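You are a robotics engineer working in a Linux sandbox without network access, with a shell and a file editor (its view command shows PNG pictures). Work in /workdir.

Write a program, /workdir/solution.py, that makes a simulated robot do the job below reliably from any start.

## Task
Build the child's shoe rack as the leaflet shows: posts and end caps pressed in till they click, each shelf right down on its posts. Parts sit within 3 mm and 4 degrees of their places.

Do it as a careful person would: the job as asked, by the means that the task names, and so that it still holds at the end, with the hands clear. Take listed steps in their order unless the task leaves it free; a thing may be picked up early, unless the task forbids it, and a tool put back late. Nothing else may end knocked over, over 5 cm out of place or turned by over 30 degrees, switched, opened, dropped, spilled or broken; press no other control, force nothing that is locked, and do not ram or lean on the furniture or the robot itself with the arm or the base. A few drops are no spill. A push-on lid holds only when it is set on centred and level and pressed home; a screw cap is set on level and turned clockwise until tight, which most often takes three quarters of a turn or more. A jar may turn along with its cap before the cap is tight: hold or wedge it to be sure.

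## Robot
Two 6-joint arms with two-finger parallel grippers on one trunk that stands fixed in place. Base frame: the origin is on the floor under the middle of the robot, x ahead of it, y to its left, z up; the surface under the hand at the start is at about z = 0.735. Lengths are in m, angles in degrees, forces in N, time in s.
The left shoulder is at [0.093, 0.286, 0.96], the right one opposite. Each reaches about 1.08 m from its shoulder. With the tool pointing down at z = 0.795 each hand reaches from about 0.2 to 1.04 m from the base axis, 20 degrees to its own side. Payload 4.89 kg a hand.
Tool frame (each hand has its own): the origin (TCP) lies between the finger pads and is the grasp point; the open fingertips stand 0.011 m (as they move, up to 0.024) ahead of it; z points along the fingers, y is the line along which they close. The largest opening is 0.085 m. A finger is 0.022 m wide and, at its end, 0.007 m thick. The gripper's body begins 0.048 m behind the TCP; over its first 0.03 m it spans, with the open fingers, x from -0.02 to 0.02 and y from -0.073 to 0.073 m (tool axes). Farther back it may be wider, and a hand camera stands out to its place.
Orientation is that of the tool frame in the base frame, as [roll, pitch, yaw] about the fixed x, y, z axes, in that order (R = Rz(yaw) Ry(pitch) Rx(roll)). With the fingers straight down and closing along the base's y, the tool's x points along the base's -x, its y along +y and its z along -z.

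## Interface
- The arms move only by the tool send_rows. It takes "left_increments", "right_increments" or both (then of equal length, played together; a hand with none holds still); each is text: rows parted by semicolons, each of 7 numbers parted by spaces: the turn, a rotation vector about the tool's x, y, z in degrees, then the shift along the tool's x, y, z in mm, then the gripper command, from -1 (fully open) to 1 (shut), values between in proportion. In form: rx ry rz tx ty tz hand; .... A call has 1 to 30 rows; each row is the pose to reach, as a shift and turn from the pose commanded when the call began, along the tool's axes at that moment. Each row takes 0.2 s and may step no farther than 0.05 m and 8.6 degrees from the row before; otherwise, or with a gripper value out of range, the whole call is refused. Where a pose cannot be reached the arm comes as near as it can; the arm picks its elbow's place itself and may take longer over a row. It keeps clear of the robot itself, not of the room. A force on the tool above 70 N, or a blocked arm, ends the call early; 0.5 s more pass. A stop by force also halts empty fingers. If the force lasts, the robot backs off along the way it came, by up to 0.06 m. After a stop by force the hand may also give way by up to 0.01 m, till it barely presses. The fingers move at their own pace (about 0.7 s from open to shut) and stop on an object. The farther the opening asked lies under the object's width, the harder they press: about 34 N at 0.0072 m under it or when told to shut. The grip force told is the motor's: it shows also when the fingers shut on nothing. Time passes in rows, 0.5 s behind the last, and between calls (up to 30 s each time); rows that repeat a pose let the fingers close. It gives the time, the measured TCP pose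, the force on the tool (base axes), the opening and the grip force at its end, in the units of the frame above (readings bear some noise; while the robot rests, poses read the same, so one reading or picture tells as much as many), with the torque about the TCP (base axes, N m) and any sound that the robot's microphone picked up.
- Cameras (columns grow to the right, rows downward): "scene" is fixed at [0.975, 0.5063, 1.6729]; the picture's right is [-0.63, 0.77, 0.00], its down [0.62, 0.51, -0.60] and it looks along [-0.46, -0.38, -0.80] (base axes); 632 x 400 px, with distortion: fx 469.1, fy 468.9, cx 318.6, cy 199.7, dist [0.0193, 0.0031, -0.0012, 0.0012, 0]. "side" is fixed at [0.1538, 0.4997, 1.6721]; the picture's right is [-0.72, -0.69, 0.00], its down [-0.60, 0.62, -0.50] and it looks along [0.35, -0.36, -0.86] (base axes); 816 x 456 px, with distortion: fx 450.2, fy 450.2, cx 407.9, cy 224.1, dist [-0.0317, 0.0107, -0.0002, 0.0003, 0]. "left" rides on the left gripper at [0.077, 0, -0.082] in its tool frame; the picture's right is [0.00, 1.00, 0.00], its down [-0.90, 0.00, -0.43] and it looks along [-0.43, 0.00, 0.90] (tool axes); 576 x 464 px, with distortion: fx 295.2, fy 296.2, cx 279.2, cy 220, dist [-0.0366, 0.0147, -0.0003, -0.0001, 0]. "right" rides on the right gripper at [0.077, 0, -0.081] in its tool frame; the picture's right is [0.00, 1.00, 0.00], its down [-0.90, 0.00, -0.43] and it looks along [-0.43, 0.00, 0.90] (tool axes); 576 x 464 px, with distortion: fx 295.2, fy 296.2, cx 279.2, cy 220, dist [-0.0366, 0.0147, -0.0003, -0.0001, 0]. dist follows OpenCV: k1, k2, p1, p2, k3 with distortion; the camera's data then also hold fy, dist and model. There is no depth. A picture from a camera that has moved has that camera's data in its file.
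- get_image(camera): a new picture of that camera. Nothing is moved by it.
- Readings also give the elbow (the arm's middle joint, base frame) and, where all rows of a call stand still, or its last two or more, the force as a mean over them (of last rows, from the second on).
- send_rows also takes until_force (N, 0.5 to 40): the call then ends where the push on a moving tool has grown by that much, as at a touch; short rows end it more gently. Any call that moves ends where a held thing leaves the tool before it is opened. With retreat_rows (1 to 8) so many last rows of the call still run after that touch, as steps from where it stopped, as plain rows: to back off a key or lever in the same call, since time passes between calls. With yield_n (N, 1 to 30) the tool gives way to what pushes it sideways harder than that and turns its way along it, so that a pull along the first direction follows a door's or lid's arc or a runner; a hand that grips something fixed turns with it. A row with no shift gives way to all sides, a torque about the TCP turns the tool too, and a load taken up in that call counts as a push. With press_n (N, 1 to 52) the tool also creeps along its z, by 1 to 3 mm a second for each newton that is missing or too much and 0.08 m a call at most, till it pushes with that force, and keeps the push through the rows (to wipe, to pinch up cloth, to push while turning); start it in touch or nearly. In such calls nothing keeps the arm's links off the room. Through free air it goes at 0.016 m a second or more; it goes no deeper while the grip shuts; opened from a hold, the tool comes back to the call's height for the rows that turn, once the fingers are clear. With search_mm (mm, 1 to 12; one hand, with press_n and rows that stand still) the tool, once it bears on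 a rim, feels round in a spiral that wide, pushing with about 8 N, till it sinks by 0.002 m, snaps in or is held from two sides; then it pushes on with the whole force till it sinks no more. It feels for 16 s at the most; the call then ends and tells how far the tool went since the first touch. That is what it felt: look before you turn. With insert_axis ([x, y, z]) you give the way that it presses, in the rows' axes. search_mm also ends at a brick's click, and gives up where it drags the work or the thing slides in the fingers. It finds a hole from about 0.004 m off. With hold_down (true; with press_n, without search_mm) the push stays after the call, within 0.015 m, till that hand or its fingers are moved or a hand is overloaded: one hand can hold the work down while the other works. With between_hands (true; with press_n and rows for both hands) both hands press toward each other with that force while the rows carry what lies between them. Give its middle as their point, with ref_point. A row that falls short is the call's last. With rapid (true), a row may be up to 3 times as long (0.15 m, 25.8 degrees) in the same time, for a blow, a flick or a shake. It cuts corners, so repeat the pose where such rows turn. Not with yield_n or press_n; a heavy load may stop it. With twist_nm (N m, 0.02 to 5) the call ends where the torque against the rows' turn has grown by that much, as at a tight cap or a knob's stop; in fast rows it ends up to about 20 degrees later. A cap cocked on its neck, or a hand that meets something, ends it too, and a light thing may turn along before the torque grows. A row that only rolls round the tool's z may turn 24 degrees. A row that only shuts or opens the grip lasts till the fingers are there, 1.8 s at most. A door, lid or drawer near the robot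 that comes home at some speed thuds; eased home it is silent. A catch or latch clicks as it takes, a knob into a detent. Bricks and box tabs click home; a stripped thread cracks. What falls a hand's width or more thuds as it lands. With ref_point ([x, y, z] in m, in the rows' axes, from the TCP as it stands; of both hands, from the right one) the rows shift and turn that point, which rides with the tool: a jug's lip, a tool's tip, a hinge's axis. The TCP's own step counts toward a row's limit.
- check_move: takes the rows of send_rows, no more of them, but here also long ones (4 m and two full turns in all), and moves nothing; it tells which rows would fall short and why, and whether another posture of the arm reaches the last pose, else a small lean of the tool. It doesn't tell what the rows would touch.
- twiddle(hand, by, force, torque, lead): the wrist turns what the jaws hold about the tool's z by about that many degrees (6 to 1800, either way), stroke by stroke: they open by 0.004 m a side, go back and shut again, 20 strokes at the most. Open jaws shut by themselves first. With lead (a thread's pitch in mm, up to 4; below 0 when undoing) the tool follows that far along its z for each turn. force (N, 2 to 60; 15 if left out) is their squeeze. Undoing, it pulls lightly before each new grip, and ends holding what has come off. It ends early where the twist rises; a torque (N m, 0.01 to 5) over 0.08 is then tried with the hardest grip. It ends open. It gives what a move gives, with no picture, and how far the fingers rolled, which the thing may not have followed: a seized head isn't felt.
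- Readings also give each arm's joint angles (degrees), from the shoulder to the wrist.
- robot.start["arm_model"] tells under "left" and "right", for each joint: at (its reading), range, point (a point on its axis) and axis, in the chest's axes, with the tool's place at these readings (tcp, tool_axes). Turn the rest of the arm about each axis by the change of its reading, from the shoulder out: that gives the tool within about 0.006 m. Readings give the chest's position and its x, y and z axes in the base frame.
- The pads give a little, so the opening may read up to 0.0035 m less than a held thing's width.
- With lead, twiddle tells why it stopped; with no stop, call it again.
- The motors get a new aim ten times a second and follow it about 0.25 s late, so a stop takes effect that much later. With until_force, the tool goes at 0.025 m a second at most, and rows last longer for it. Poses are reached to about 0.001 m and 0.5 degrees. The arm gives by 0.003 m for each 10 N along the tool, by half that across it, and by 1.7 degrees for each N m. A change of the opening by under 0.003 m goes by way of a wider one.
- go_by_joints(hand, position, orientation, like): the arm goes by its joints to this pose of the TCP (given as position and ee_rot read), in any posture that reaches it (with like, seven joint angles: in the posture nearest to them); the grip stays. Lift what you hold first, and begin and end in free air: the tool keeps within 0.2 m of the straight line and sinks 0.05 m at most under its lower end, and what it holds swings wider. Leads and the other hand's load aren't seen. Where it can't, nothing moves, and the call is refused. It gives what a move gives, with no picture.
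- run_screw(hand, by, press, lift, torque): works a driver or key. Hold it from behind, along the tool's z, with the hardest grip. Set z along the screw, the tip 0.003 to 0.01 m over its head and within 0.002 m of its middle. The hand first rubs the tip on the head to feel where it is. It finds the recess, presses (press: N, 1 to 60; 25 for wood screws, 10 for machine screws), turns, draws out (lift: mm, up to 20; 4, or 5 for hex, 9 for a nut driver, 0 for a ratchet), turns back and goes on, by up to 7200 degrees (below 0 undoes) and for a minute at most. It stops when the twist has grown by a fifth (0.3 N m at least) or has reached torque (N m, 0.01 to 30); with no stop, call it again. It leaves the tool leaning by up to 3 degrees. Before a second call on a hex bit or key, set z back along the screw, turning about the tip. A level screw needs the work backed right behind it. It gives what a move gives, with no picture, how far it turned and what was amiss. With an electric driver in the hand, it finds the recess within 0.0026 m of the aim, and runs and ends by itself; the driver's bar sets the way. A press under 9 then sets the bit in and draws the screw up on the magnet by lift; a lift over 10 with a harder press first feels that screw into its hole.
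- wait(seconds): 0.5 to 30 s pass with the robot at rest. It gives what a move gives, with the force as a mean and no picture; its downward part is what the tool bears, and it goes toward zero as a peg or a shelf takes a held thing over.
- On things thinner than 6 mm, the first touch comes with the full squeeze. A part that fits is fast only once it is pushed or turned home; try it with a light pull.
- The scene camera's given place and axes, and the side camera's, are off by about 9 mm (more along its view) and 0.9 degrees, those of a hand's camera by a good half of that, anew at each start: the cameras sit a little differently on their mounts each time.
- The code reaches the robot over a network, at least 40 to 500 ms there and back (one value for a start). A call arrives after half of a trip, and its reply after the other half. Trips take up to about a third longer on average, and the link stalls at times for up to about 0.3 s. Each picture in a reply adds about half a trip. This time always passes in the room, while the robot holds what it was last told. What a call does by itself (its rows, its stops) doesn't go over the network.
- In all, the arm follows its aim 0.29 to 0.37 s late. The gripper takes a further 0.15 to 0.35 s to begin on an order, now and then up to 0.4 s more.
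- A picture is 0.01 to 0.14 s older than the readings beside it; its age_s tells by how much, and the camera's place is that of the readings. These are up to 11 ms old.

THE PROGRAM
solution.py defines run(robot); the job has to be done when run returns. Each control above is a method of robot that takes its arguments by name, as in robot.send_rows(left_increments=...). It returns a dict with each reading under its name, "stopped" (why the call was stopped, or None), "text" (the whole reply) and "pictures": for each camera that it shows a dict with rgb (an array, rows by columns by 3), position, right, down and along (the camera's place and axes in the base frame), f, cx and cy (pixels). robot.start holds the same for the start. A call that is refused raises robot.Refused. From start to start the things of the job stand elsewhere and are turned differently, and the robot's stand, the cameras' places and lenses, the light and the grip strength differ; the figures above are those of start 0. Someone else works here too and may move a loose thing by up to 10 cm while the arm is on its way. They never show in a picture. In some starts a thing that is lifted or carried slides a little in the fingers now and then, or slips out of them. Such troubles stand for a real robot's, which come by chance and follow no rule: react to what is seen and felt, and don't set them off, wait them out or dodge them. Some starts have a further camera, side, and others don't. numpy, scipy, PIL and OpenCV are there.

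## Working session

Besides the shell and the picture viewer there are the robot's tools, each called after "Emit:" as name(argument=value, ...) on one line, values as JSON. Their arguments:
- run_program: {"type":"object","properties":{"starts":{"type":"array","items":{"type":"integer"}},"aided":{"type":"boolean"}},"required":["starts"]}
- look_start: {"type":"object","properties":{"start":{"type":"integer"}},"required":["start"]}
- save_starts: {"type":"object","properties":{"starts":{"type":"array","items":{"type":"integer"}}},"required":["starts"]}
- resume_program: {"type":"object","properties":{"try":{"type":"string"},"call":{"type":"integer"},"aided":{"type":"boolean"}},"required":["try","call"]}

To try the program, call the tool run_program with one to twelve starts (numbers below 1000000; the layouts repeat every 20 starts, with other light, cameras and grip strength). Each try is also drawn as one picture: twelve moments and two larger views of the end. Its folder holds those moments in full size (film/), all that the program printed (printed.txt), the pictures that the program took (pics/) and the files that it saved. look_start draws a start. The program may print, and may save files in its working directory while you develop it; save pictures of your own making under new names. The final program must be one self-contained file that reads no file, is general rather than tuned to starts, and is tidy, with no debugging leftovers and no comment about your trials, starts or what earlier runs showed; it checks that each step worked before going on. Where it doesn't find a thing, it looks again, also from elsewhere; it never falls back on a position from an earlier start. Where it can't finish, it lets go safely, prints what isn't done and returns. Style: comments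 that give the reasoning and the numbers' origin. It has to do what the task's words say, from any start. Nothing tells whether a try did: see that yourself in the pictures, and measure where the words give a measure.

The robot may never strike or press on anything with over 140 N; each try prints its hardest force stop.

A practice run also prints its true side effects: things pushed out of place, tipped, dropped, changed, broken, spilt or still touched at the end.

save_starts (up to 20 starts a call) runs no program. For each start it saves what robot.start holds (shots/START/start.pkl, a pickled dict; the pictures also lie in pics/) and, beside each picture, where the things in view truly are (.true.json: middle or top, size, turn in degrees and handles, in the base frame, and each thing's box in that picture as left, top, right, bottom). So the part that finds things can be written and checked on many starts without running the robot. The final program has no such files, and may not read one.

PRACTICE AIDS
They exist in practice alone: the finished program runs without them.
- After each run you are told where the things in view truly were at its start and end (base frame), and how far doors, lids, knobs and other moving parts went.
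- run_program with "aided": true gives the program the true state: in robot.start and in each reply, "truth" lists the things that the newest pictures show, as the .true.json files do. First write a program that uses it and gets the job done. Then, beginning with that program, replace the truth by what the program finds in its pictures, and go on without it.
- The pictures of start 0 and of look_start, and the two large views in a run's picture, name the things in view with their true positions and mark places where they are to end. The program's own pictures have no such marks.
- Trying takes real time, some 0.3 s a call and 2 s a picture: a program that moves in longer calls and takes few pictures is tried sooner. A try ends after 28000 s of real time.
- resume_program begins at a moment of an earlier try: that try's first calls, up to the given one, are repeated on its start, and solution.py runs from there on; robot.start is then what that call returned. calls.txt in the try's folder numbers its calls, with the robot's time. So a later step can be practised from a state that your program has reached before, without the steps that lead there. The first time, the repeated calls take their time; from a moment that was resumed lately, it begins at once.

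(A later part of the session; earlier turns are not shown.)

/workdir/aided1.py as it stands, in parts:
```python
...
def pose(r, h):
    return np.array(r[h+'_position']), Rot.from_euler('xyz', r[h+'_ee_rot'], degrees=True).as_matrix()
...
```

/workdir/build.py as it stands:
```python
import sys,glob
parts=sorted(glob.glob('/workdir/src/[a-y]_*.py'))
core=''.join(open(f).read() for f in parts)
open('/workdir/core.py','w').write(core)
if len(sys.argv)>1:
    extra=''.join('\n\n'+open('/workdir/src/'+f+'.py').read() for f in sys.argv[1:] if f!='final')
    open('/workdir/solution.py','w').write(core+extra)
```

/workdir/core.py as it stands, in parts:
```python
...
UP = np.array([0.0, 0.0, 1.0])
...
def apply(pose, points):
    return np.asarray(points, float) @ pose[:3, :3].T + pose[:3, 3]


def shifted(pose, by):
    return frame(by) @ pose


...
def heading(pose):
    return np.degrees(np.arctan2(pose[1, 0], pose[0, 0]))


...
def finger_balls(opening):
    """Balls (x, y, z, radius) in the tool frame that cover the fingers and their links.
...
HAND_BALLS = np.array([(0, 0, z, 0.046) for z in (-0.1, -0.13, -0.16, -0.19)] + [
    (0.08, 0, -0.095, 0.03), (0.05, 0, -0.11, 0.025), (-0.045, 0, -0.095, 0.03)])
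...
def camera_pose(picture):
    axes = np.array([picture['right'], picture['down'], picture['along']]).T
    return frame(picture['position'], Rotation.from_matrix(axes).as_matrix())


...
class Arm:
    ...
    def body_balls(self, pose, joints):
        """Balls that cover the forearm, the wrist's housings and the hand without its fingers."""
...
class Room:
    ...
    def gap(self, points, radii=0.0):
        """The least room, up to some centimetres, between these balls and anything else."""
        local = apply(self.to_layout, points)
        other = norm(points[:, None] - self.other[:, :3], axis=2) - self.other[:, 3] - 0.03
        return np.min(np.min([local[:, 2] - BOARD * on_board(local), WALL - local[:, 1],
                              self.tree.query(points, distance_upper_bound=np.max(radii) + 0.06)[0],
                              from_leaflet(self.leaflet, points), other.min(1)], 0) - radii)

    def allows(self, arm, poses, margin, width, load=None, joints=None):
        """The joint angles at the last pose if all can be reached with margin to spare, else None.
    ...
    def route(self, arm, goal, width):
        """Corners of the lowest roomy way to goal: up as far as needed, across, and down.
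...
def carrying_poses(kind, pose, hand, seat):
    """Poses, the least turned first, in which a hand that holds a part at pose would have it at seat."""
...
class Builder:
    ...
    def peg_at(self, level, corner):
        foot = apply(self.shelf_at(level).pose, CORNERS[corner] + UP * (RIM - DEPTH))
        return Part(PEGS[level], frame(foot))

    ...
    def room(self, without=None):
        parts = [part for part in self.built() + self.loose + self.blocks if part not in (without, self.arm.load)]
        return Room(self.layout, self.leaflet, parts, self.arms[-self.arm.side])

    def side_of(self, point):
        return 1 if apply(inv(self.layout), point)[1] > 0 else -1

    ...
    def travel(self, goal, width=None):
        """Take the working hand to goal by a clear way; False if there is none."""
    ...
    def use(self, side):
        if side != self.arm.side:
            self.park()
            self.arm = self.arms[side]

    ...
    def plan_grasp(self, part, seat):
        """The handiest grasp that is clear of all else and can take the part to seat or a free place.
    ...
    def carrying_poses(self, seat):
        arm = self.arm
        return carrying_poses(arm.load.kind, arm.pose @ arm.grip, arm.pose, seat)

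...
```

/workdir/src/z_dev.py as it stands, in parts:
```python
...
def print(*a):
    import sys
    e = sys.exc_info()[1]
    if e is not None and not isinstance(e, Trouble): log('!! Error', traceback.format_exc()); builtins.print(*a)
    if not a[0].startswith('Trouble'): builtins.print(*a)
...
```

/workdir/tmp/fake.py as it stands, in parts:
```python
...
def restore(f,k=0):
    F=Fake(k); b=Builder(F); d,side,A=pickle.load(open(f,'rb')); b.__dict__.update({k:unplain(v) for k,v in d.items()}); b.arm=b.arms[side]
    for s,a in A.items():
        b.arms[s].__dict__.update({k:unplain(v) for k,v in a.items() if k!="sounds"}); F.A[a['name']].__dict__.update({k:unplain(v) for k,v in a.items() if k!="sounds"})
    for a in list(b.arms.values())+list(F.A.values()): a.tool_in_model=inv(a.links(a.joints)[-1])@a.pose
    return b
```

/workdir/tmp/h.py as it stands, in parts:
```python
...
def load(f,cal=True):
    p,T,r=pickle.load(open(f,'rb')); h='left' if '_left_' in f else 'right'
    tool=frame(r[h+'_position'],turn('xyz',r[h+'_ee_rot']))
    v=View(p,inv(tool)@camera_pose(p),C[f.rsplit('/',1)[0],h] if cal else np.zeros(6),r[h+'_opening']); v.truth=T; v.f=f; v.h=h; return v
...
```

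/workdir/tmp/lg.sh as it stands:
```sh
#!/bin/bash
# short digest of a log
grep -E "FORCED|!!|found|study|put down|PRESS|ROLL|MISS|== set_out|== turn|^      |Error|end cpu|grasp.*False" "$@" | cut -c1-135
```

```bash
cd /workdir && ls runs/026_start10/s*.pkl | tr '\n' ' ' && tmp/lg.sh runs/026_start10/log.txt | head -20; tmp/r tmp/mkres.py 026_start10 103 && python3 build.py z_dev z_resume z_stop && grep -n "^STEPS" solution.py
```

```text
runs/026_start10/s005.pkl runs/026_start10/s042.pkl runs/026_start10/s054.pkl runs/026_start10/s071.pkl runs/026_start10/s086.pkl runs/026_start10/s1002.pkl runs/026_start10/s103.pkl runs/026_start10/s1036.pkl runs/026_start10/s113.pkl runs/026_start10/s130.pkl runs/026_start10/s144.pkl runs/026_start10/s153.pkl runs/026_start10/s170.pkl runs/026_start10/s179.pkl runs/026_start10/s196.pkl runs/026_start10/s205.pkl runs/026_start10/s222.pkl runs/026_start10/s238.pkl runs/026_start10/s247.pkl runs/026_start10/s264.pkl runs/026_start10/s273.pkl runs/026_start10/s290.pkl runs/026_start10/s299.pkl runs/026_start10/s316.pkl runs/026_start10/s334.pkl runs/026_start10/s344.pkl runs/026_start10/s361.pkl runs/026_start10/s370.pkl runs/026_start10/s387.pkl runs/026_start10/s396.pkl runs/026_start10/s413.pkl runs/026_start10/s429.pkl runs/026_start10/s439.pkl runs/026_start10/s456.pkl runs/026_start10/s465.pkl runs/026_start10/s482.pkl runs/026_start10/s491.pkl runs/026_start10/s508.pkl runs/026_start10/s532.pkl runs/026_start10/s542.pkl runs/026_start10/s559.pkl runs/026_start10/s568.pkl runs/026_start10/s585.pkl runs/026_start10/s594.pkl runs/026_start10/s611.pkl runs/026_start10/s625.pkl runs/026_start10/s634.pkl runs/026_start10/s651.pkl runs/026_start10/s660.pkl runs/026_start10/s677.pkl runs/026_start10/s686.pkl runs/026_start10/s703.pkl runs/026_start10/s720.pkl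 runs/026_start10/s736.pkl runs/026_start10/s753.pkl runs/026_start10/s763.pkl runs/026_start10/s780.pkl runs/026_start10/s789.pkl runs/026_start10/s806.pkl runs/026_start10/s822.pkl runs/026_start10/s832.pkl runs/026_start10/s849.pkl runs/026_start10/s858.pkl runs/026_start10/s875.pkl runs/026_start10/s890.pkl runs/026_start10/s907.pkl runs/026_start10/s917.pkl runs/026_start10/s934.pkl runs/026_start10/s949.pkl runs/026_start10/s966.pkl runs/026_start10/s976.pkl runs/026_start10/s993.pkl runs/026_start10/s994.pkl   63.7 #42   found p18 cpu 7 missing 0 0
  89.6 #52 FORCED post [  95.5 -159.1   68.9]
 117.5 #71   found p28 cpu 8 missing 0 0 
      post [ 549.4 -160.5  814.1] yaw 0.0 tilt 0.0 vs truth [0.4 1.5 1.1] tilt 0
 146.5 #84 FORCED post [ 101.7 -121.9   55.2]
 175.9 #103   found p39 cpu 10 missing 0 0 
      post [ 476.8 -104.8  770.1] yaw 2.7 tilt 76.3 vs truth [-0.2  1.2  2.1] tilt 103
 175.9 #103 == set_out level 0 0
 198.2 #112   study p43 post [ 479.3 -104.2  766.7] yaw 2.8 tilt 77.9 vs truth [ 2.3  1.8 -1.3] tilt 103
 198.2 #112   grasp right False cpu 6.1
 208.5 #113   grasp left False cpu 6.2
 208.5 #113 !! set_out: there is no room to grasp the post (pic 43, share 0.28)
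 239.8 #130   found p51 cpu 9 missing 0 0 
      post [ 478.3 -105.3  772.1] yaw 3.0 tilt 77.7 vs truth [1.3 0.7 4.1] tilt 103
 271.6 #144 == set_out level 0 1
 281.7 #152   study p59 post [ 478.4 -107.1  760.4] yaw 2.5 tilt 75.0 vs truth [ 1.4 -1.1 -7.6] tilt 103
 281.7 #152   grasp right False cpu 5.2
 290.8 #153   grasp left False cpu 4.7
 290.8 #153 !! set_out: there is no room to grasp the post (pic 59, share 0.90)
 322.0 #170   found p67 cpu 10 missing 0 0 
1933:STEPS = 2
```

Emit:
resume_program(try="026_start10", call=103, aided=true)

```text
start 10: the program ran to its end; ended at 294 s after 55 calls; force stops 0; side effects: none; picture: runs/037_start10/film.png
truly, at the start (base frame, m): blue rack shelf middle [0.452, -0.004, 0.761], turned -90.0 degrees; yellow rack shelf middle [0.346, 0.299, 0.761], turned -90.0 degrees; red rack shelf middle [0.347, -0.307, 0.761], turned -90.0 degrees; steel post middle [0.524, 0.36, 0.817], turned -90.0 degrees; steel post middle [0.524, 0.308, 0.817], turned -90.0 degrees; steel post middle [0.524, 0.256, 0.817], turned -90.0 degrees; steel post middle [0.524, 0.204, 0.817], turned -90.0 degrees; steel post middle [0.525, -0.21, 0.817], turned -90.0 degrees; steel post middle [0.525, -0.262, 0.817], turned -90.0 degrees; steel post middle [0.525, -0.314, 0.817], turned -90.0 degrees; steel post middle [0.525, -0.366, 0.817], turned -90.0 degrees; end cap middle [0.253, 0.116, 0.758], turned -169.0 degrees; end cap middle [0.255, 0.032, 0.758], turned 33.0 degrees; end cap middle [0.277, -0.034, 0.758], turned -90.0 degrees; end cap middle [0.253, -0.13, 0.758], turned -77.0 degrees; post block middle [0.525, -0.288, 0.754], turned -90.0 degrees
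truly, at the end (base frame, m): blue rack shelf middle [0.452, -0.004, 0.761], turned -90.0 degrees; yellow rack shelf middle [0.346, 0.299, 0.761], turned -90.0 degrees; red rack shelf middle [0.347, -0.307, 0.761], turned -90.0 degrees; steel post middle [0.524, 0.36, 0.817], turned -90.0 degrees; steel post middle [0.524, 0.308, 0.817], turned -90.0 degrees; steel post middle [0.524, 0.256, 0.817], turned -90.0 degrees; steel post middle [0.524, 0.204, 0.817], turned -90.0 degrees; steel post middle [0.671, -0.301, 0.805], turned -159.0 degrees; steel post middle [0.525, -0.262, 0.817], turned -90.0 degrees; steel post middle [0.525, -0.314, 0.817], turned -90.0 degrees; steel post middle [0.525, -0.366, 0.817], turned -90.0 degrees; end cap middle [0.253, 0.116, 0.758], turned -169.0 degrees; end cap middle [0.255, 0.032, 0.758], turned 33.0 degrees; end cap middle [0.277, -0.034, 0.758], turned -90.0 degrees; end cap middle [0.253, -0.13, 0.758], turned -77.0 degrees
Not fitted: yellow shelf, red shelf, post, post, post, post, post, post, post, post, cap, cap, cap, cap
```

```bash
cd /workdir && cut -c1-170 runs/037_start10/log.txt
```

```text
   0.0 #103 == search level 0 0
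 201.1 #120   rack p7 0.84 d [-0.2  0.3 -0.2] blue [452.   -3.  762.3] yaw 0.1 tilt 0.0 vs truth [0.  1.  1.3] tilt 0
 201.1 #120   found p7 cpu 10 missing 0 0 
      post [ 477.7 -105.3  772.3] yaw 3.3 tilt 78.5 vs truth [0.7 0.7 4.3] tilt 103
 201.1 #120 == set_out level 0 0
 220.8 #128   study p11 post [ 479.8 -104.3  767.1] yaw 2.3 tilt 79.3 vs truth [ 2.8  1.7 -0.9] tilt 103
 220.8 #128   grasp right [  0.  -10.7   2.3] slant 90 at [-22.5   0.  120. ] way (4, array([-5.1,  0. , 46.9])) w 26 cpu 9.6
 236.4 #131   settle 1 miss 0.4
 253.3 #136     r [ 723.  -299.4  766.2] [0.1, -1.1, 0.3] 0.019 4 stopped in row 
 256.3 #138   put down post [ 673.4 -301.3  741.5] yaw -167.3 tilt 90.4 vs truth [ 3.4  0.7 -2.5] tilt 90
 256.3 #138 == set_out level 0 0
 265.8 #146   study p15 post [ 669.3 -300.1  741.9] yaw 2.2 tilt 89.8 vs truth [-0.7  1.9 -2.1] tilt 90
 265.8 #146   grasp right [-0.  34.8  2.2] slant 55 at [-18.4   0.  122.9] way (4, array([ 0.,  0., 48.])) w 36 cpu 0.4
 271.5 #149   settle 1 miss 0.6
 285.0 #154     r [ 662.9 -286.3  858.2] [-0.5, 0.1, 1.9] 0.0184 4 stopped in row 
 288.2 #156   put down post [ 672.6 -302.1  804.6] yaw 0.1 tilt 0.0 vs truth [ 1.6 -1.1 -0.4] tilt 180
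 293.6 #158 end cpu 23
```

```bash
cd /workdir && sed -i 's/^STEPS = 2/STEPS = 5/' solution.py
```

```text
(no output)
```

Emit:
resume_program(try="026_start10", call=103, aided=true)

```text
start 10: the program ran to its end; ended at 559 s after 177 calls; force stops 0; side effects: none; picture: runs/038_start10/film.png
truly, at the start (base frame, m): blue rack shelf middle [0.452, -0.004, 0.761], turned -90.0 degrees; yellow rack shelf middle [0.346, 0.299, 0.761], turned -90.0 degrees; red rack shelf middle [0.347, -0.307, 0.761], turned -90.0 degrees; steel post middle [0.524, 0.36, 0.817], turned -90.0 degrees; steel post middle [0.524, 0.308, 0.817], turned -90.0 degrees; steel post middle [0.524, 0.256, 0.817], turned -90.0 degrees; steel post middle [0.524, 0.204, 0.817], turned -90.0 degrees; steel post middle [0.525, -0.21, 0.817], turned -90.0 degrees; steel post middle [0.525, -0.262, 0.817], turned -90.0 degrees; steel post middle [0.525, -0.314, 0.817], turned -90.0 degrees; steel post middle [0.525, -0.366, 0.817], turned -90.0 degrees; end cap middle [0.253, 0.116, 0.758], turned -169.0 degrees; end cap middle [0.255, 0.032, 0.758], turned 33.0 degrees; end cap middle [0.277, -0.034, 0.758], turned -90.0 degrees; end cap middle [0.253, -0.13, 0.758], turned -77.0 degrees; post block middle [0.525, -0.288, 0.754], turned -90.0 degrees
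truly, at the end (base frame, m): blue rack shelf middle [0.452, -0.003, 0.761], turned -90.0 degrees; yellow rack shelf middle [0.346, 0.299, 0.761], turned -90.0 degrees; red rack shelf middle [0.347, -0.307, 0.761], turned -90.0 degrees; steel post middle [0.524, 0.36, 0.817], turned -90.0 degrees; steel post middle [0.524, 0.308, 0.817], turned -90.0 degrees; steel post middle [0.524, 0.256, 0.817], turned -90.0 degrees; steel post middle [0.524, 0.204, 0.817], turned -90.0 degrees; steel post middle [0.547, 0.118, 0.833], turned 96.0 degrees; steel post middle [0.525, -0.262, 0.817], turned -90.0 degrees; steel post middle [0.525, -0.314, 0.817], turned -90.0 degrees; steel post middle [0.525, -0.366, 0.817], turned -90.0 degrees; end cap middle [0.253, 0.116, 0.758], turned -169.0 degrees; end cap middle [0.255, 0.032, 0.758], turned 33.0 degrees; end cap middle [0.277, -0.034, 0.758], turned -90.0 degrees; end cap middle [0.253, -0.13, 0.758], turned -77.0 degrees
Not fitted: yellow shelf, red shelf, post, post, post, post, post, post, post, cap, cap, cap, cap
132:the fingers met something on their way t; 166:the post has left the fingers
```

```bash
cd /workdir && cut -c1-190 runs/038_start10/log.txt
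```

```text
   0.0 #103 == search level 0 0
 201.1 #120   rack p7 0.85 d [-0.3  0.2 -0.1] blue [452.   -3.  762.4] yaw 0.1 tilt 0.0 vs truth [-0.   1.   1.4] tilt 0
 201.1 #120   found p7 cpu 10 missing 0 0 
      post [ 476.5 -106.2  770.6] yaw 3.3 tilt 78.6 vs truth [-0.5 -0.2  2.6] tilt 103
 201.1 #120 == set_out level 0 0
 220.3 #128   study p11 post [ 478.8 -103.9  764.7] yaw 2.1 tilt 77.1 vs truth [ 1.8  2.1 -3.3] tilt 103
 220.3 #128   grasp right [0.  7.1 2.1] slant 70 at [-21.1   0.  127.7] way (4, array([ 0.,  0., 48.])) w 26 cpu 8.1
 233.9 #131   settle 1 miss 0.3
 236.3 #132     r [ 530.3 -101.2  803.7] [0.2, 0.0, 2.2] 0.0261 10 stopped in row 
 236.3 #132 !! pick: the fingers met something on their way to the post (pic 11, share 0.36)
 239.0 #133 == search level 0 0
 262.8 #150   rack p19 0.79 d [ 0.1 -0.   0.5] blue [452.   -3.  762.9] yaw 0.1 tilt 0.0 vs truth [0.  1.  1.9] tilt 0
 262.8 #150   found p19 cpu 10 missing 0 0 
      post [ 477.6 -105.7  771.6] yaw 3.4 tilt 78.5 vs truth [0.6 0.3 3.6] tilt 103
 262.8 #150 == set_out level 0 0
 284.9 #159   study p23 post [ 480.1 -104.5  766.7] yaw 2.7 tilt 78.9 vs truth [ 3.1  1.5 -1.3] tilt 103
 284.9 #159   grasp right [  0.  -11.1   2.7] slant 90 at [-22.5   0.  120. ] way (4, array([ 0.,  0., 48.])) w 26 cpu 8.8
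 299.7 #162   settle 1 miss 0.8
 310.6 #166     r [ 701.9 -276.7  949.6] [-0.7, 1.9, 0.9] 0.0 None stopped in row 21 (right hand): the held thing left the tool; the commanded pose is now the measured one thud
 310.6 #166 !! read: the post has left the fingers (pic 23, share 0.34)
 317.6 #169 == search level 0 0
 342.6 #186   rack p31 0.85 d [ 0.3 -0.3  0.4] blue [452.3  -3.3 763.3] yaw 0.1 tilt 0.0 vs truth [0.3 0.7 2.3] tilt 0
 375.1 #203   rack p39 0.90 d [ 0.2  0.1 -0.9] blue [452.5  -3.2 762.4] yaw 0.1 tilt 0.0 vs truth [0.5 0.8 1.4] tilt 0
 375.1 #203   found p39 cpu 28 missing 0 0 
      post [ 624.3 -232.9  750.1] yaw -178.4 tilt 86.0 vs truth [-0.7  1.1  1.1] tilt 86
 375.1 #203 == set_out level 0 0
 405.4 #211   study p43 post [ 625.2 -231.7  747.7] yaw -178.3 tilt 85.6 vs truth [ 0.2  2.3 -1.3] tilt 86
 405.4 #211   grasp right [-0.  49.4  1.7] slant 45 at [-15.9   0.  125.9] way (4, array([ 5.1,  0. , 46.9])) w 36 cpu 0.5
 410.8 #214   settle 1 miss 0.5
 424.6 #219     r [ 596.5 -301.9  862.5] [0.3, 1.0, 1.0] 0.0185 4 stopped in row 
 427.8 #221   put down post [ 612.6 -301.7  804.6] yaw 0.1 tilt 0.0 vs truth [ 1.6  0.3 -0.4] tilt 180
 427.8 #221 == fit_peg level 0 0
 427.8 #221   grasp right [0.  0.  0.1] slant 0 at [  0.   0. 125.] way (1, array([ 0.,  0., 50.])) w 36 cpu 0.1
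 430.0 #223   locate p44 0.98 post [ 611.1 -300.   804.8] yaw 0.0 tilt 0.0 vs truth [ 0.1  2.  -0.2] tilt 180
 431.8 #224   settle 1 miss 0.3
 431.8 #225   locate p45 0.92 post [ 611.2 -300.2  804.7] yaw 0.0 tilt 0.0 vs truth [ 0.2  1.8 -0.3] tilt 180
 441.1 #230   held p46 0.96 d [-0.5  1.6  0.7] post [ 568.9 -122.   878.2] yaw 0.0 tilt 0.1 vs truth [ 0.9  2.  -0.8] tilt 180 
 441.1 #230   rack p46 0.94 d [-0.3  1.4 -2. ] blue [452.2  -1.8 760.5] yaw 0.0 tilt 0.0 vs truth [ 0.2  2.2 -0.5] tilt 0
 443.6 #231   settle 1 miss 0.3
 443.6 #232   held p47 0.84 d [ 0.2 -0.1  0.2] post [ 547.9 -123.   852.5] yaw 0.0 tilt 0.1 vs truth [ 0.9  2.  -1.5] tilt 180 
 447.2 #233     r [ 547.6 -124.7  887.4] [0.2, -0.1, 0.4] 0.0187 10 stopped in row 
 448.7 #234     r [ 548.4 -124.6  887.4] [0.9, 0.4, 3.1] 0.0187 13 stopped in row 
 448.7 #234   push short -0.6  
 454.6 #238   settle 1 miss 0.2
 459.8 #240     r [ 551.3 -121.5  927.3] [-0.1, 0.1, 4.7] 0.0 30 stopped in row 
 461.1 #241   PRESS short -1.5 
 461.1 #241 == turn_over level 0 0
 461.1 #241   grasp right [0. 0. 0.] slant 0 at [  0.   0. 125.] way (1, array([ 0.,  0., 50.])) w 36 cpu 0.1
 462.9 #243   locate p48 0.96 post [ 547.6 -125.2  832.5] yaw 0.0 tilt 0.0 vs truth [-0.4 -0.2 -0.5] tilt 180
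 464.5 #244   settle 1 miss 0.3
 464.5 #245   locate p49 0.98 post [ 547.9 -125.1  832.5] yaw 0.0 tilt 0.0 vs truth [-0.1 -0.1 -0.5] tilt 180
 479.1 #250   settle 0 miss 0.8
 484.8 #252   settle 1 miss 0.6
 515.0 #261     l [612.7 416.8 861.1] [-0.2, -0.5, 0.5] 0.0184 4 stopped in row 
 518.0 #263   put down post [613.  416.5 804.6] yaw 0.1 tilt 0.0 vs truth [-0.   0.5 -0.4] tilt 0
 518.0 #263 == fit_peg level 0 0
 518.0 #263   grasp left [0.  0.  0.1] slant 0 at [  0.   0. 125.] way (1, array([ 0.,  0., 50.])) w 36 cpu 0.2
 524.4 #265   locate p50 1.00 post [614.  417.6 804.8] yaw 0.0 tilt 0.0 vs truth [ 1.   1.6 -0.2] tilt 0
 526.2 #266   settle 1 miss 0.9
 526.2 #267   locate p51 1.00 post [613.7 417.3 804.9] yaw 0.0 tilt 0.0 vs truth [ 0.7  1.3 -0.1] tilt 0
 544.9 #273   held p52 0.96 d [-1.1  0.8 -0. ] post [570.4 120.4 876.9] yaw -0.0 tilt 0.4 vs truth [ 0.4  1.4 -0.1] tilt 1 
 544.9 #273   rack p52 0.87 d [-0.2 -0.8  1.4] blue [452.   -2.6 761.9] yaw 0.1 tilt 0.0 vs truth [-0.   1.4  0.9] tilt 0
 547.4 #274   settle 1 miss 0.4
 547.4 #275   held p53 1.00 d [ 0.3 -0.1 -0.1] post [547.4 118.8 854.1] yaw -0.0 tilt 0.4 vs truth [0.4 0.8 0.1] tilt 0 
 551.0 #276     l [548.5 118.  887.9] [-1.2, 0.4, 2.3] 0.0186 10 stopped in row snap
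 551.0 #276   push short -0.7 snap 
 558.5 #280 end cpu 72
```

```bash
cd /workdir; ls runs/030_start26/s*.pkl | xargs -n1 basename | tr '\n' ' '; tmp/lg.sh runs/030_start26/log.txt | tail -20;  tmp/r tmp/mkres.py 030_start26 282 && python3 build.py z_dev z_resume z_stop && sed -i 's/^STEPS = 2/STEPS = 3/' solution.py; cat src/z_scatter.py
```

```text
s005.pkl s042.pkl s062.pkl s076.pkl s094.pkl s113.pkl s135.pkl s151.pkl s168.pkl s184.pkl s202.pkl s282.pkl   54.4 #42   found p18 cpu 8 missing 0 0
 350.5 #237 FORCED cap [  82.6 -141.   347.3]
 378.5 #252 FORCED cap [ -43.  -166.3  323.7]
 408.1 #268 FORCED cap [ 79.3 155.4 335.6]
 432.7 #281 FORCED cap [-77.9 121.3 354.5]
 534.4 #351 end cpu 51
# practice: drop all four caps on the high part of the way, then photograph them (after z_slip)
import os
CHANCE.update(post=0, cap=0, shelf=0)
class Done(Exception): pass
_inward = Builder.carry_inward
def inward(self, side):
    _inward(self, side); r = np.random.default_rng(list(os.urandom(4))); SL['left'] = r.uniform(0.08, 0.42)
Builder.carry_inward = inward
_step = Builder.step
def step(self):
    if self.level < 2: return _step(self)
    for k, cap in enumerate(sorted(self.spare('cap'), key=lambda c: c.middle[1])):
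        side = -1 if k < 2 else 1; socket = [self.peg_at(2, c) for c in range(4) if self.side_of(self.peg_at(2, c).middle) == side][k % 2]
        was = cap.pose
        try:
            if self.pick(cap, socket.pose, side): self.carry_inward(side); self.insert(lambda: socket.pose)
        except Trouble: self.stand_clear()
        cap.pose = was
    self.loose = []; save(self, 'scattered'); T = []
    def note():
        T.extend(t for t in DEV['truth'] or [] if 'cap' in t['name'] and all(norm(np.subtract(t['centre'], u['centre'])) > .01 for u in T))
    for lookouts in LOOKOUTS:
        for side in (self.arm.side, -self.arm.side):
            self.use(side)
            for x, y in lookouts: self.look_down_at(apply(self.layout, (x, y * side, 0)), 0.52); note()
    log('surveyed', DEV['pic'])
    for t in sorted(T, key=lambda t: -self.arm.side * t['centre'][1]):
        p = np.array(t['centre']); k = DEV['pic']
        if p[2] > .7:
            try: self.use(self.side_of(p)); self.look_round(p, (0.22, 0.32, 0.42))
            except Trouble: pass
        log('CAP', apply(inv(self.layout), p) * 1e3, 'tilt', t['tilt'], 'views', k + 1, DEV['pic'] + 1, 'base', *p)
    self.setbacks = 99
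Builder.step = step
```

```bash
cd /workdir && grep CAP runs/030_start26/log.txt; sed -i 's/^STEPS = 3/STEPS = 14/' solution.py
```

```text
 484.9 #324 CAP [ 33.5 234.   22.7] tilt 180 views 89 93 base 0.59 0.321 0.758
 500.4 #332 CAP [ 78.2 154.9  22.7] tilt 0 views 93 97 base 0.633 0.241 0.758
 517.6 #341 CAP [  60.6 -159.5   20.7] tilt 74 views 97 101 base 0.609 -0.073 0.756
 530.3 #349 CAP [  29.9 -270.2   20.7] tilt 74 views 101 105 base 0.576 -0.183 0.756
```

Emit:
resume_program(try="030_start26", call=282, aided=true)

```text
start 26: the program ran to its end; ended at 1636 s after 648 calls; force stops 0; side effects: none; picture: runs/039_start26/film.png
truly, at the start (base frame, m): blue rack shelf middle [0.552, 0.087, 0.761], turned -91.0 degrees; yellow rack shelf middle [0.453, 0.392, 0.761], turned -91.0 degrees; red rack shelf middle [0.441, -0.213, 0.761], turned -91.0 degrees; steel post middle [0.632, 0.449, 0.817], turned -91.0 degrees; steel post middle [0.631, 0.397, 0.817], turned -91.0 degrees; steel post middle [0.63, 0.345, 0.817], turned -91.0 degrees; steel post middle [0.629, 0.293, 0.817], turned -91.0 degrees; steel post middle [0.621, -0.121, 0.817], turned -91.0 degrees; steel post middle [0.62, -0.173, 0.817], turned -91.0 degrees; steel post middle [0.619, -0.225, 0.817], turned -91.0 degrees; steel post middle [0.618, -0.277, 0.817], turned -91.0 degrees; end cap middle [0.383, 0.227, 0.758], turned -24.0 degrees; end cap middle [0.378, 0.121, 0.758], turned -91.0 degrees; end cap middle [0.376, 0.061, 0.758], turned -91.0 degrees; end cap middle [0.375, 0.001, 0.758], turned -91.0 degrees; post block middle [0.619, -0.199, 0.754], turned -91.0 degrees
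truly, at the end (base frame, m): blue rack shelf middle [0.552, 0.087, 0.761], turned -91.0 degrees; yellow rack shelf middle [0.552, 0.087, 0.905], turned -91.0 degrees; red rack shelf middle [0.551, 0.087, 1.049], turned -91.0 degrees; steel post middle [0.457, 0.209, 0.977], turned -91.0 degrees; steel post middle [0.649, 0.206, 0.977], turned -91.0 degrees; steel post middle [0.458, 0.209, 0.833], turned -91.0 degrees; steel post middle [0.65, 0.206, 0.833], turned -91.0 degrees; steel post middle [0.646, -0.036, 0.833], turned -91.0 degrees; steel post middle [0.454, -0.033, 0.833], turned -91.0 degrees; steel post middle [0.646, -0.036, 0.977], turned -91.0 degrees; steel post middle [0.454, -0.033, 0.977], turned -91.0 degrees; end cap middle [0.649, 0.207, 1.067], turned -152.0 degrees; end cap middle [0.646, -0.035, 1.067], turned -12.0 degrees; end cap middle [0.576, -0.183, 0.756], turned -131.0 degrees; end cap middle [0.454, -0.033, 1.067], turned 49.0 degrees
Not fitted: cap
330:there is no room to get at the cap; 331:there is no place to look from; 332:there is no place to look from; 395:the cap lies badly in the fingers; 460:there is no clear way for the cap; 552:the fingers met something on their way t; 628:the fingers met something on their way t; 731:no cap lies where one seemed to; 807:the fingers met something on their way t; 886:the fingers met something on their way t
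```

```bash
cd /workdir && grep -vE "settle|rack p|stopped in row $" runs/039_start26/log.txt | cut -c1-170 | head -120
```

```text
   0.0 #282 == search level 2 8
 498.2 #324   found p19 cpu 18 missing 0 0 
      cap [606.9 -72.8 756.7] yaw -83.4 tilt 76.2 vs truth [-2.1  0.2  0.7] tilt 74 
      cap [ 574.7 -183.1  757.2] yaw -88.3 tilt 85.5 vs truth [-1.3 -0.1  1.2] tilt 74 
      cap [589.1 319.7 758.1] yaw 180.0 tilt 180.0 vs truth [-0.9 -1.3  0.1] tilt 180
 498.2 #324 == set_out level 2 8
 513.1 #329   study p21 cap [607.6 -73.2 756.6] yaw -84.0 tilt 74.7 vs truth [-1.4 -0.2  0.6] tilt 74
 513.1 #329   grasp right False cpu 24.5
 513.1 #329   grasp left False cpu 1.6
 544.2 #330 !! roll_aside: there is no room to get at the cap (pic 21, share 0.97)
 549.6 #331 == search level 2 8
 549.6 #331 !! search: there is no place to look from (pic 21, share 0.97)
 553.7 #332 == search level 2 8
 553.7 #332 !! search: there is no place to look from (pic 21, share 0.97)
 561.3 #334 == search level 2 8
 624.8 #376   found p41 cpu 19 missing 0 0 
      cap [ 574.  -182.3  747.1] yaw -89.4 tilt 73.9 vs truth [-2.   0.7 -8.9] tilt 74 
      cap [589.1 320.  758.9] yaw 180.0 tilt 180.0 vs truth [-0.9 -1.   0.9] tilt 180 
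      cap [607.9 -77.6 758. ] yaw 180.0 tilt 180.0 vs truth [-1.1 -4.6  2. ] tilt 74
 624.8 #376 == fit_peg level 2 8
 631.9 #377   grasp left [  0. -35. -75.] slant 35 at [-1.9  7.2 31.1] way (1, array([ 0.,  0., 50.])) w 40 cpu 0.4
 635.5 #379   locate p42 0.79 cap [632.8 241.1 759.2] yaw 0.0 tilt 0.0 vs truth [-0.2  0.1  1.2] tilt 0
 636.7 #381   locate p43 0.77 cap [632.4 242.  759.7] yaw 0.0 tilt 0.0 vs truth [-0.6  1.   1.7] tilt 0
 650.1 #387   held p44 0.57 d [-0.6  0.1  0.3] cap [ 650.2  -56.  1115.8] yaw -0.0 tilt 0.1 vs truth [-0.8  2.   0.8] tilt 1 
 652.0 #389   held p45 0.49 d [ 6.2 -0.   8.3] cap [ 644.6  -35.2 1081.6] yaw -0.0 tilt 0.1 vs truth [-0.4  1.8 -9.4] tilt 1 SLID
 654.3 #392   held p46 0.39 d [6.5 1.  9.8] cap [ 645.5  -35.9 1080.4] yaw -0.0 tilt 0.4 vs truth [  0.5   1.1 -20.6] tilt 1 SLID
 656.9 #395 !! inspect: the cap lies badly in the fingers (pic 47, share 0.28)
 671.1 #399   put down cap [ 487.2 -151.7  758. ] yaw -1.2 tilt 0.0 vs truth [-0.8  1.3  0. ] tilt 0
 677.4 #401 == search level 2 8
 764.3 #451   found p71 cpu 34 missing 0 0 
      cap [ 574.7 -183.2  757.1] yaw -88.1 tilt 82.7 vs truth [-1.3 -0.2  1.1] tilt 74 
      cap [589.3 319.8 759.5] yaw 180.0 tilt 180.0 vs truth [-0.7 -1.2  1.5] tilt 180 
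      cap [607.1 -77.8 759.7] yaw 180.0 tilt 180.0 vs truth [-1.9 -4.8  3.7] tilt 74
 764.3 #451 == fit_peg level 2 8
 776.7 #452   grasp right [  0. -15.   0.] slant 15 at [-3.4  0.  33.1] way (1, array([ 0.,  0., 50.])) w 40 cpu 0.6
 780.1 #454   locate p72 0.96 cap [ 487.5 -153.9  758. ] yaw 0.0 tilt 0.0 vs truth [-0.5 -0.9 -0. ] tilt 0
 782.2 #457   locate p73 0.98 cap [ 487.4 -153.9  758.1] yaw 0.0 tilt 0.0 vs truth [-0.6 -0.9  0.1] tilt 0
 788.0 #460 !! insert: there is no clear way for the cap (pic 73, share 0.98)
 799.6 #464   put down cap [ 485.5 -148.9  758. ] yaw -1.2 tilt 0.0 vs truth [-0.5  0.1  0. ] tilt 0
 803.4 #466 == search level 2 8
 885.6 #516   found p97 cpu 31 missing 0 0 
      cap [ 574.5 -183.3  757.1] yaw -89.9 tilt 83.5 vs truth [-1.5 -0.3  1.1] tilt 74 
      cap [589.3 319.9 759.1] yaw 180.0 tilt 180.0 vs truth [-0.7 -1.1  1.1] tilt 180 
      cap [ 484.4 -144.9  785.4] yaw 180.0 tilt 180.0 vs truth [-1.6  4.1 27.4] tilt 0
 885.6 #516 == fit_peg level 2 8
 885.6 #516   grasp right [ 0.  0. 90.] slant 0 at [ 0.   0.  33.5] way (1, array([ 0.,  0., 50.])) w 40 cpu 0.2
 898.7 #518   locate p98 0.95 cap [ 485.8 -149.4  758.1] yaw 0.0 tilt 0.0 vs truth [-0.2 -0.4  0.1] tilt 0
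 899.9 #520   locate p99 0.97 cap [ 486.1 -149.3  758.1] yaw 0.0 tilt 0.0 vs truth [ 0.1 -0.3  0.1] tilt 0
 911.7 #525   held p100 0.88 d [ 1.  -0.1 -0.8] cap [ 643.3  -15.8 1114.3] yaw 0.0 tilt 0.4 vs truth [-0.7 -0.8 -0.7] tilt 1 
 915.3 #529   held p101 0.82 d [ 0.4 -0.  -0.4] cap [ 644.2  -34.6 1090.1] yaw 0.0 tilt 0.3 vs truth [-0.8 -0.6  0.1] tilt 1 
 923.1 #533   push short 3.3  
 933.0 #538     r [ 645.5  -35.2 1105.1] [-0.3, -1.6, 25.5] 0.0 30  snap
 934.1 #539   PRESS short -0.3 snap
 934.1 #539 == set_out level 2 9
 947.0 #547   study p105 cap [ 575.3 -182.9  756.5] yaw -89.0 tilt 74.0 vs truth [-0.7  0.1  0.5] tilt 74
 947.0 #547   grasp right [ 14.4   3.4 -83.9] slant 70 at [-18.2  -4.9  27.3] way (4, array([ 0.,  0., 48.])) w 35 cpu 1.6
 957.6 #552 !! pick: the fingers met something on their way to the cap (pic 105, share 0.96)
 960.1 #553 == search level 2 9
1026.9 #595   found p125 cpu 16 missing 0 0 
      cap [606.7 -73.7 756.5] yaw -84.0 tilt 74.4 vs truth [-2.3 -0.7  0.5] tilt 74 
      cap [589.1 319.9 759.4] yaw 180.0 tilt 180.0 vs truth [-0.9 -1.1  1.4] tilt 180 
      cap [ 574.5 -188.3  758. ] yaw 180.0 tilt 180.0 vs truth [-1.5 -5.3  2. ] tilt 74
1026.9 #595 == set_out level 2 9
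1046.3 #604   study p129 cap [590.2 320.4 758.2] yaw 180.0 tilt 180.0 vs truth [ 0.2 -0.6  0.2] tilt 180
1046.3 #604   grasp left [  0. -45.  -0.] slant 135 at [14.8 -0.  -7.8] way (4, array([-6.5,  6.5, 43.7])) w 40 cpu 0.4
1067.0 #614   put down cap [556.1 326.8 756.7] yaw 150.2 tilt 90.3 vs truth [ 1.1 -5.2 -0.3] tilt 90
1067.0 #614 == set_out level 2 9
1082.6 #623   study p133 cap [ 575.1 -183.   756.9] yaw -87.0 tilt 79.8 vs truth [-0.9  0.   0.9] tilt 74
1082.6 #623   grasp right [ 15.  -10.2 -87. ] slant 90 at [-19.3  -5.2  20.5] way (4, array([ 0.,  0., 48.])) w 35 cpu 1.7
1093.4 #628 !! pick: the fingers met something on their way to the cap (pic 133, share 0.74)
1099.3 #630 == search level 2 9
1179.4 #680   found p157 cpu 29 missing 0 0 
      cap [606.9 -73.5 756.6] yaw -84.7 tilt 73.2 vs truth [-2.1 -0.5  0.6] tilt 74 
      cap [ 572.1 -176.   772.7] yaw -91.0 tilt 67.0 vs truth [-3.9  7.  16.7] tilt 74 
      cap [553.1 331.  757.7] yaw 4.0 tilt 92.1 vs truth [-1.9 -1.   0.7] tilt 90
1179.4 #680 == set_out level 2 9
1207.6 #688   study p161 cap [607.6 -73.2 756.6] yaw -83.9 tilt 74.6 vs truth [-1.4 -0.2  0.6] tilt 74
1207.6 #688   grasp right [  0.  -29.6  96.1] slant 45 at [-11.3   0.   31.8] way (4, array([ 0. ,  5.1, 46.9])) w 40 cpu 0.4
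1234.4 #700   put down cap [ 487.6 -149.4  758. ] yaw -1.2 tilt 0.0 vs truth [-0.4  0.6  0. ] tilt 0
1234.4 #700 == fit_peg level 2 9
1234.4 #700   grasp right [ 0.   0.  -1.2] slant 0 at [ 0.   0.  33.5] way (1, array([ 0., -0., 50.])) w 40 cpu 0.4
1243.6 #703   locate p162 0.85 cap [ 487.4 -150.2  757.9] yaw 0.0 tilt 0.0 vs truth [-0.6 -0.2 -0.1] tilt 0
1245.8 #706   locate p163 0.88 cap [ 487.4 -150.   757.9] yaw 0.0 tilt 0.0 vs truth [-0.6  0.  -0.1] tilt 0
1259.3 #712   held p164 0.85 d [-0.9 -0.4  0.1] cap [ 472.7  -37.  1114.9] yaw -0.5 tilt 0.1 vs truth [-1.3  0.  -0.1] tilt 0 
1262.1 #715   held p165 0.93 d [ 0.3 -0.  -0.3] cap [ 452.1  -33.  1090.5] yaw -0.5 tilt 0.1 vs truth [-0.9 -0.  -0.5] tilt 0 
1266.4 #717   push short 0.9  
1274.5 #722     r [ 452.5  -33.9 1105.4] [-2.1, -2.4, 25.9] 0.0 30  snap
1275.6 #723   PRESS short 0.1 snap
1275.6 #723 == set_out level 2 10
1288.2 #731 !! study: no cap lies where one seemed to (pic 169, share 0.34)
1290.7 #732 == search level 2 10
1357.0 #774   found p189 cpu 19 missing 0 0 
      cap [ 574.4 -183.3  757. ] yaw -88.5 tilt 81.2 vs truth [-1.6 -0.3  1. ] tilt 74 
      cap [553.7 330.9 756.5] yaw 177.7 tilt 74.3 vs truth [-1.3 -1.1 -0.5] tilt 90
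1357.0 #774 == set_out level 2 10
1376.1 #783   study p193 cap [556.  331.5 757.4] yaw 0.2 tilt 90.6 vs truth [ 1.  -0.5  0.4] tilt 90
1376.1 #783   grasp left [  0.  -45.6   0.2] slant 45 at [-11.3   0.   31.8] way (4, array([ 0.,  0., 48.])) w 40 cpu 0.4
1396.6 #793   put down cap [557.1 329.8 758. ] yaw -1.2 tilt 0.0 vs truth [ 0.1 -0.2  0. ] tilt 0
1396.6 #793 == set_out level 2 10
1412.3 #802   study p197 cap [ 575.2 -182.7  756.5] yaw -88.9 tilt 73.9 vs truth [-0.8  0.3  0.5] tilt 74
1412.3 #802   grasp right [ 14.4   3.3 -83.8] slant 70 at [-18.2  -4.9  27.3] way (4, array([ 0.,  0., 48.])) w 35 cpu 2.3
1423.8 #807 !! pick: the fingers met something on their way to the cap (pic 197, share 0.97)
1429.6 #809 == search level 2 10
1498.3 #851   found p217 cpu 19 missing 0 0 
      cap [ 574.8 -183.4  756.5] yaw -89.1 tilt 74.4 vs truth [-1.2 -0.4  0.5] tilt 74
1498.3 #851 == fit_peg level 2 10
1504.2 #852   grasp left [0. 0. 0.] slant 0 at [ 0.   0.  33.5] way (1, array([ 0.,  0., 50.])) w 40 cpu 0.2
1507.1 #854   locate p218 0.91 cap [557.5 329.4 758.5] yaw 0.0 tilt 0.0 vs truth [ 0.5 -0.6  0.5] tilt 0
1509.4 #857   locate p219 0.84 cap [557.2 329.6 758.7] yaw 0.0 tilt 0.0 vs truth [ 0.2 -0.4  0.7] tilt 0
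1520.9 #862   held p220 0.74 d [ 0.1 -0.1 -0.2] cap [ 667.4  208.1 1118.1] yaw 0.0 tilt 0.4 vs truth [0.4 0.1 0.1] tilt 1 
1522.8 #864   held p221 0.91 d [ 0.4 -0.1 -0.3] cap [ 649.6  206.3 1091.8] yaw 0.0 tilt 0.1 vs truth [-0.4 -0.7  0.8] tilt 0 
1527.3 #866   push short -0.9  
1535.6 #871     l [ 648.5  208.  1105.6] [1.7, 1.8, 23.6] 0.0 30  snap
1536.8 #872   PRESS short 0.4 snap
1536.8 #872 == set_out level 2 11
1552.3 #881   study p225 cap [ 575.1 -182.8  756.5] yaw -88.7 tilt 74.0 vs truth [-0.9  0.2  0.5] tilt 74
1552.3 #881   grasp right [ 14.4   3.4 -83.7] slant 70 at [-18.2  -4.9  27.3] way (4, array([ 0.,  0., 48.])) w 35 cpu 1.9
1563.1 #886 !! pick: the fingers met something on their way to the cap (pic 225, share 0.97)
1565.7 #887 == search level 2 11
1629.8 #929   found p245 cpu 17 missing 0 0 
```

```bash
cd /workdir && cat tmp/fake.py tmp/r; sed -n 1,14p runs/039_start26/log.txt | cut -c1-170; sed -n 325,336p runs/039_start26/calls.txt | cut -c1-200
```

```text
from h import *
class Fake:
    class Refused(Exception): pass
    def __init__(s,k):
        s.start=pickle.load(open(f'/workdir/shots/{k}/start.pkl','rb')); s.r=dict(s.start); s.A={h:Arm(s,h,[]) for h in('left','right')}
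    def send_rows(s,**kw):
        h='left' if 'left_increments' in kw else 'right'; a=s.A[h]; T0=a.pose
        for row in kw[h+'_increments'].split(';'):
            v=np.array(row.split(),float); a.pose=T0@twist([*v[3:6]/1e3,*np.radians(v[:3])]); q=a.solve(a.pose,a.joints)
            if q is None: print('unreachable',a.pose[:3,3])
            else: a.joints=q
        s.r.update({h+'_position':a.pose[:3,3],h+'_ee_rot':Rotation.from_matrix(a.pose[:3,:3]).as_euler('xyz',degrees=True),h+'_joint angles':a.joints,h+'_opening':(1-v[6])/2*.085,'stopped':None}); return s.r
def why(b,pose,w=.03):
    R=b.room(); a=b.arm; q=a.solve(pose,a.joints); print(pose[:3,3],'q',q)
    if q is not None: print(np.array([R.gap(x[None,:3],x[3]) for x in a.body_balls(pose,q)]))
def unplain(v):
    if isinstance(v, tuple) and len(v) and isinstance(v[0], str) and v[0] == 'PART': return Part(v[1], v[2])
    return [unplain(x) for x in v] if isinstance(v, list) else v
def restore(f,k=0):
    F=Fake(k); b=Builder(F); d,side,A=pickle.load(open(f,'rb')); b.__dict__.update({k:unplain(v) for k,v in d.items()}); b.arm=b.arms[side]
    for s,a in A.items():
        b.arms[s].__dict__.update({k:unplain(v) for k,v in a.items() if k!="sounds"}); F.A[a['name']].__dict__.update({k:unplain(v) for k,v in a.items() if k!="sounds"})
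    for a in list(b.arms.values())+list(F.A.values()): a.tool_in_model=inv(a.links(a.joints)[-1])@a.pose
    return b
#!/bin/bash
cd /workdir; python3 -c "
import sys; sys.path.insert(0,'/workdir/tmp'); sys.argv=sys.argv[1:]; exec(open(sys.argv[0]).read())" "$@"
   0.0 #282 == search level 2 8
 456.4 #299   rack p7 0.82 d [0.8 0.4 0.2] red [ 551.5   86.3 1049.5] yaw -0.9 tilt 0.0 vs truth [-0.5 -0.7  0.5] tilt 0
 498.2 #324   rack p19 0.80 d [ 0.1 -0.1  0.1] red [ 551.6   86.2 1049.5] yaw -1.0 tilt 0.0 vs truth [-0.4 -0.8  0.5] tilt 0
 498.2 #324   found p19 cpu 18 missing 0 0 
      cap [606.9 -72.8 756.7] yaw -83.4 tilt 76.2 vs truth [-2.1  0.2  0.7] tilt 74 
      cap [ 574.7 -183.1  757.2] yaw -88.3 tilt 85.5 vs truth [-1.3 -0.1  1.2] tilt 74 
      cap [589.1 319.7 758.1] yaw 180.0 tilt 180.0 vs truth [-0.9 -1.3  0.1] tilt 180
 498.2 #324 == set_out level 2 8
 513.1 #329   study p21 cap [607.6 -73.2 756.6] yaw -84.0 tilt 74.7 vs truth [-1.4 -0.2  0.6] tilt 74
 513.1 #329   grasp right False cpu 24.5
 513.1 #329   grasp left False cpu 1.6
 544.2 #330 !! roll_aside: there is no room to get at the cap (pic 21, share 0.97)
 549.6 #331 == search level 2 8
 549.6 #331 !! search: there is no place to look from (pic 21, share 0.97)
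325 506.2 s send_rows
326 509.1 s send_rows
327 509.2 s get_image
328 513.1 s send_rows
329 513.3 s get_image
330 544.2 s send_rows
331 549.6 s send_rows
332 553.7 s send_rows
333 558.3 s send_rows
334 561.3 s send_rows
335 563.8 s send_rows
336 563.9 s get_image
```

```bash
cd /workdir && cat > tmp/t60.py <<'E'
from fake import *
for n in (324,331,332,334):
    b=restore('runs/039_start26/s%d.pkl'%n); a=b.arm
    print(n,a.name,a.pose[:3,3]*1e3,Rotation.from_matrix(a.pose[:3,:3]@np.diag([-1.,1,-1])).as_euler('xyz',degrees=True),a.joints)
    o=b.arms[-a.side]; print('   other',o.pose[:3,3]*1e3)
    R=b.room(); hand=np.vstack([finger_balls(.03),HAND_BALLS]); print('   gap hand %.1f'%(R.gap(apply(a.pose,hand[:,:3]),hand[:,3])*1e3), np.array([R.gap(x[None,:3],x[3]) for x in a.body_balls(a.pose,a.joints)])*1e3)
print(a.model['range'])
for k in (19,20,21):
    d=pickle.load(open('runs/039_start26/v%03d.pkl'%k,'rb')); T=camera_pose(d['pic'])@inv(d['mount']); print(k,d['hand'],T[:3,3]*1e3,Rotation.from_matrix(T[:3,:3]@np.diag([-1.,1,-1])).as_euler('xyz',degrees=True))
E
tmp/r tmp/t60.py
```

```text
324 left [ 678.42  181.46 1144.49] [ 0.06 10.03 -0.03] [ 8.8 28.9  0.  51.1 70.1 88.6  8.7]
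   other [ 440.9 -267.6 1179.2]
   gap hand 54.4 [246.28 256.51 266.74 276.97 287.2  297.43 330.14 330.14 321.32 312.5  209.37 221.21 250.75 280.29 298.9  280.51 194.91]
331 right [ 670.6  -71.6 1029.7] [ 0.  39.8  0.1] [15.3 66.5  0.   1.1 28.9 80.3 11.8]
   other [ 457.8  449.6 1185.3]
   gap hand 5.0 [326.41 356.3  335.08 286.07 237.05 213.84 208.86 208.85 177.09 145.33  44.96 137.83 132.12 126.42 238.35 211.3  116.68]
332 right [ 669.7  -71.9 1034.1] [ 0.2 39.6  0.1] [15.3 66.2  0.   1.1 28.7 80.2 11.8]
   other [ 457.8  449.6 1185.3]
   gap hand 3.9 [328.44 358.72 337.47 288.77 240.08 217.78 212.79 212.78 181.53 150.27  46.33 141.25 135.66 130.07 241.69 214.67 119.93]
334 right [ 491.8 -274.5 1184.4] [ 0.2  0.  -0.1] [ 1.4 -7.3  0.  90.7 83.4 89.8  1.5]
   other [ 457.8  449.6 1185.3]
   gap hand 416.9 [586.45 595.47 604.5  613.53 622.56 620.93 527.45 590.94 529.74 514.75 465.95 480.27 494.6  508.92 506.14 526.14 440.45]
[[-170.  170.]
 [ -95.  112.]
 [   0.    0.]
 [   2.  164.]
 [ -66.  273.]
 [-170.  170.]
 [-175.  175.]]
19 left [ 678.42  181.46 1144.49] [ 0.06 10.03 -0.03]
20 right [ 630.02 -118.74  864.6 ] [21.89 19.84 -0.2 ]
21 right [670.08 -69.52 858.74] [-0.09 39.93  0.03]
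```

```bash
cd /workdir && cat > tmp/t61.py <<'E'
from fake import *
b=restore('runs/039_start26/s451.pkl'); print(b.fitted, b.arm.name)
cap=[p for p in b.loose if not p.fallen][0]; print(cap.middle)
b.use(-1)
for corner in range(4):
  seat=shifted(b.peg_at(2,corner).pose,UP*.005)
  if b.side_of(seat[:3,3])>0: continue
  b=restore('runs/039_start26/s451.pkl'); cap=[p for p in b.loose if not p.fallen][0]; b.use(-1)
  plan=b.plan_grasp(cap,seat); grasp,way,w=plan; a=b.arm
  H=cap.pose@grasp; print(corner,Rotation.from_matrix(H[:3,:3]@np.diag([-1.,1,-1])).as_euler('xyz',degrees=True))
  b.travel(shifted(H,way[-1]),w); a.load=cap; a.grip=inv(grasp); a.opening=.028; a.width=.029
  R=b.room(); hand=np.vstack([finger_balls(.028),HAND_BALLS])
  for z in np.arange(0,.4,.04): P=shifted(a.pose,UP*z); print('  %.0f %.1f'%(P[2,3]*1e3,R.gap(apply(P,hand[:,:3]),hand[:,3])*1e3), end='')
  print()
  for home in b.carrying_poses(seat):
     print(round(heading(home)),R.allows(a,[home],0,.04) is not None, R.route(a,shifted(home,UP*.044),.028) is not None, end=' | ')
  print()
E
tmp/r tmp/t61.py
```

```text
{(0, 1), (1, 2), (0, 0), (1, 1), (0, 3), (0, 2), (1, 0), (1, 3)} left
[ 0.49 -0.16  0.76]
0 [0. 0. 0.]
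  827 48.0  867 49.5  907 51.8  947 50.1  987 48.0  1027 54.8  1067 70.1  1107 91.1  1147 379.2  1187 419.2
-180 True True | 150 True True | -150 True True | 120 True True | -120 True True | 90 True True | -90 True True | 60 True True | -60 True True | 30 False False | -30 True True | 0 True True | 
2 [0. 0. 0.]
  827 48.0  867 49.5  907 51.8  947 50.1  987 48.0  1027 54.8  1067 70.1  1107 91.1  1147 379.2  1187 419.2
-180 True True | 150 True True | -150 True True | 120 True True | -120 True True | 90 True True | -90 True True | 60 True True | -60 True True | 30 False False | -30 True True | 0 True True | 
```

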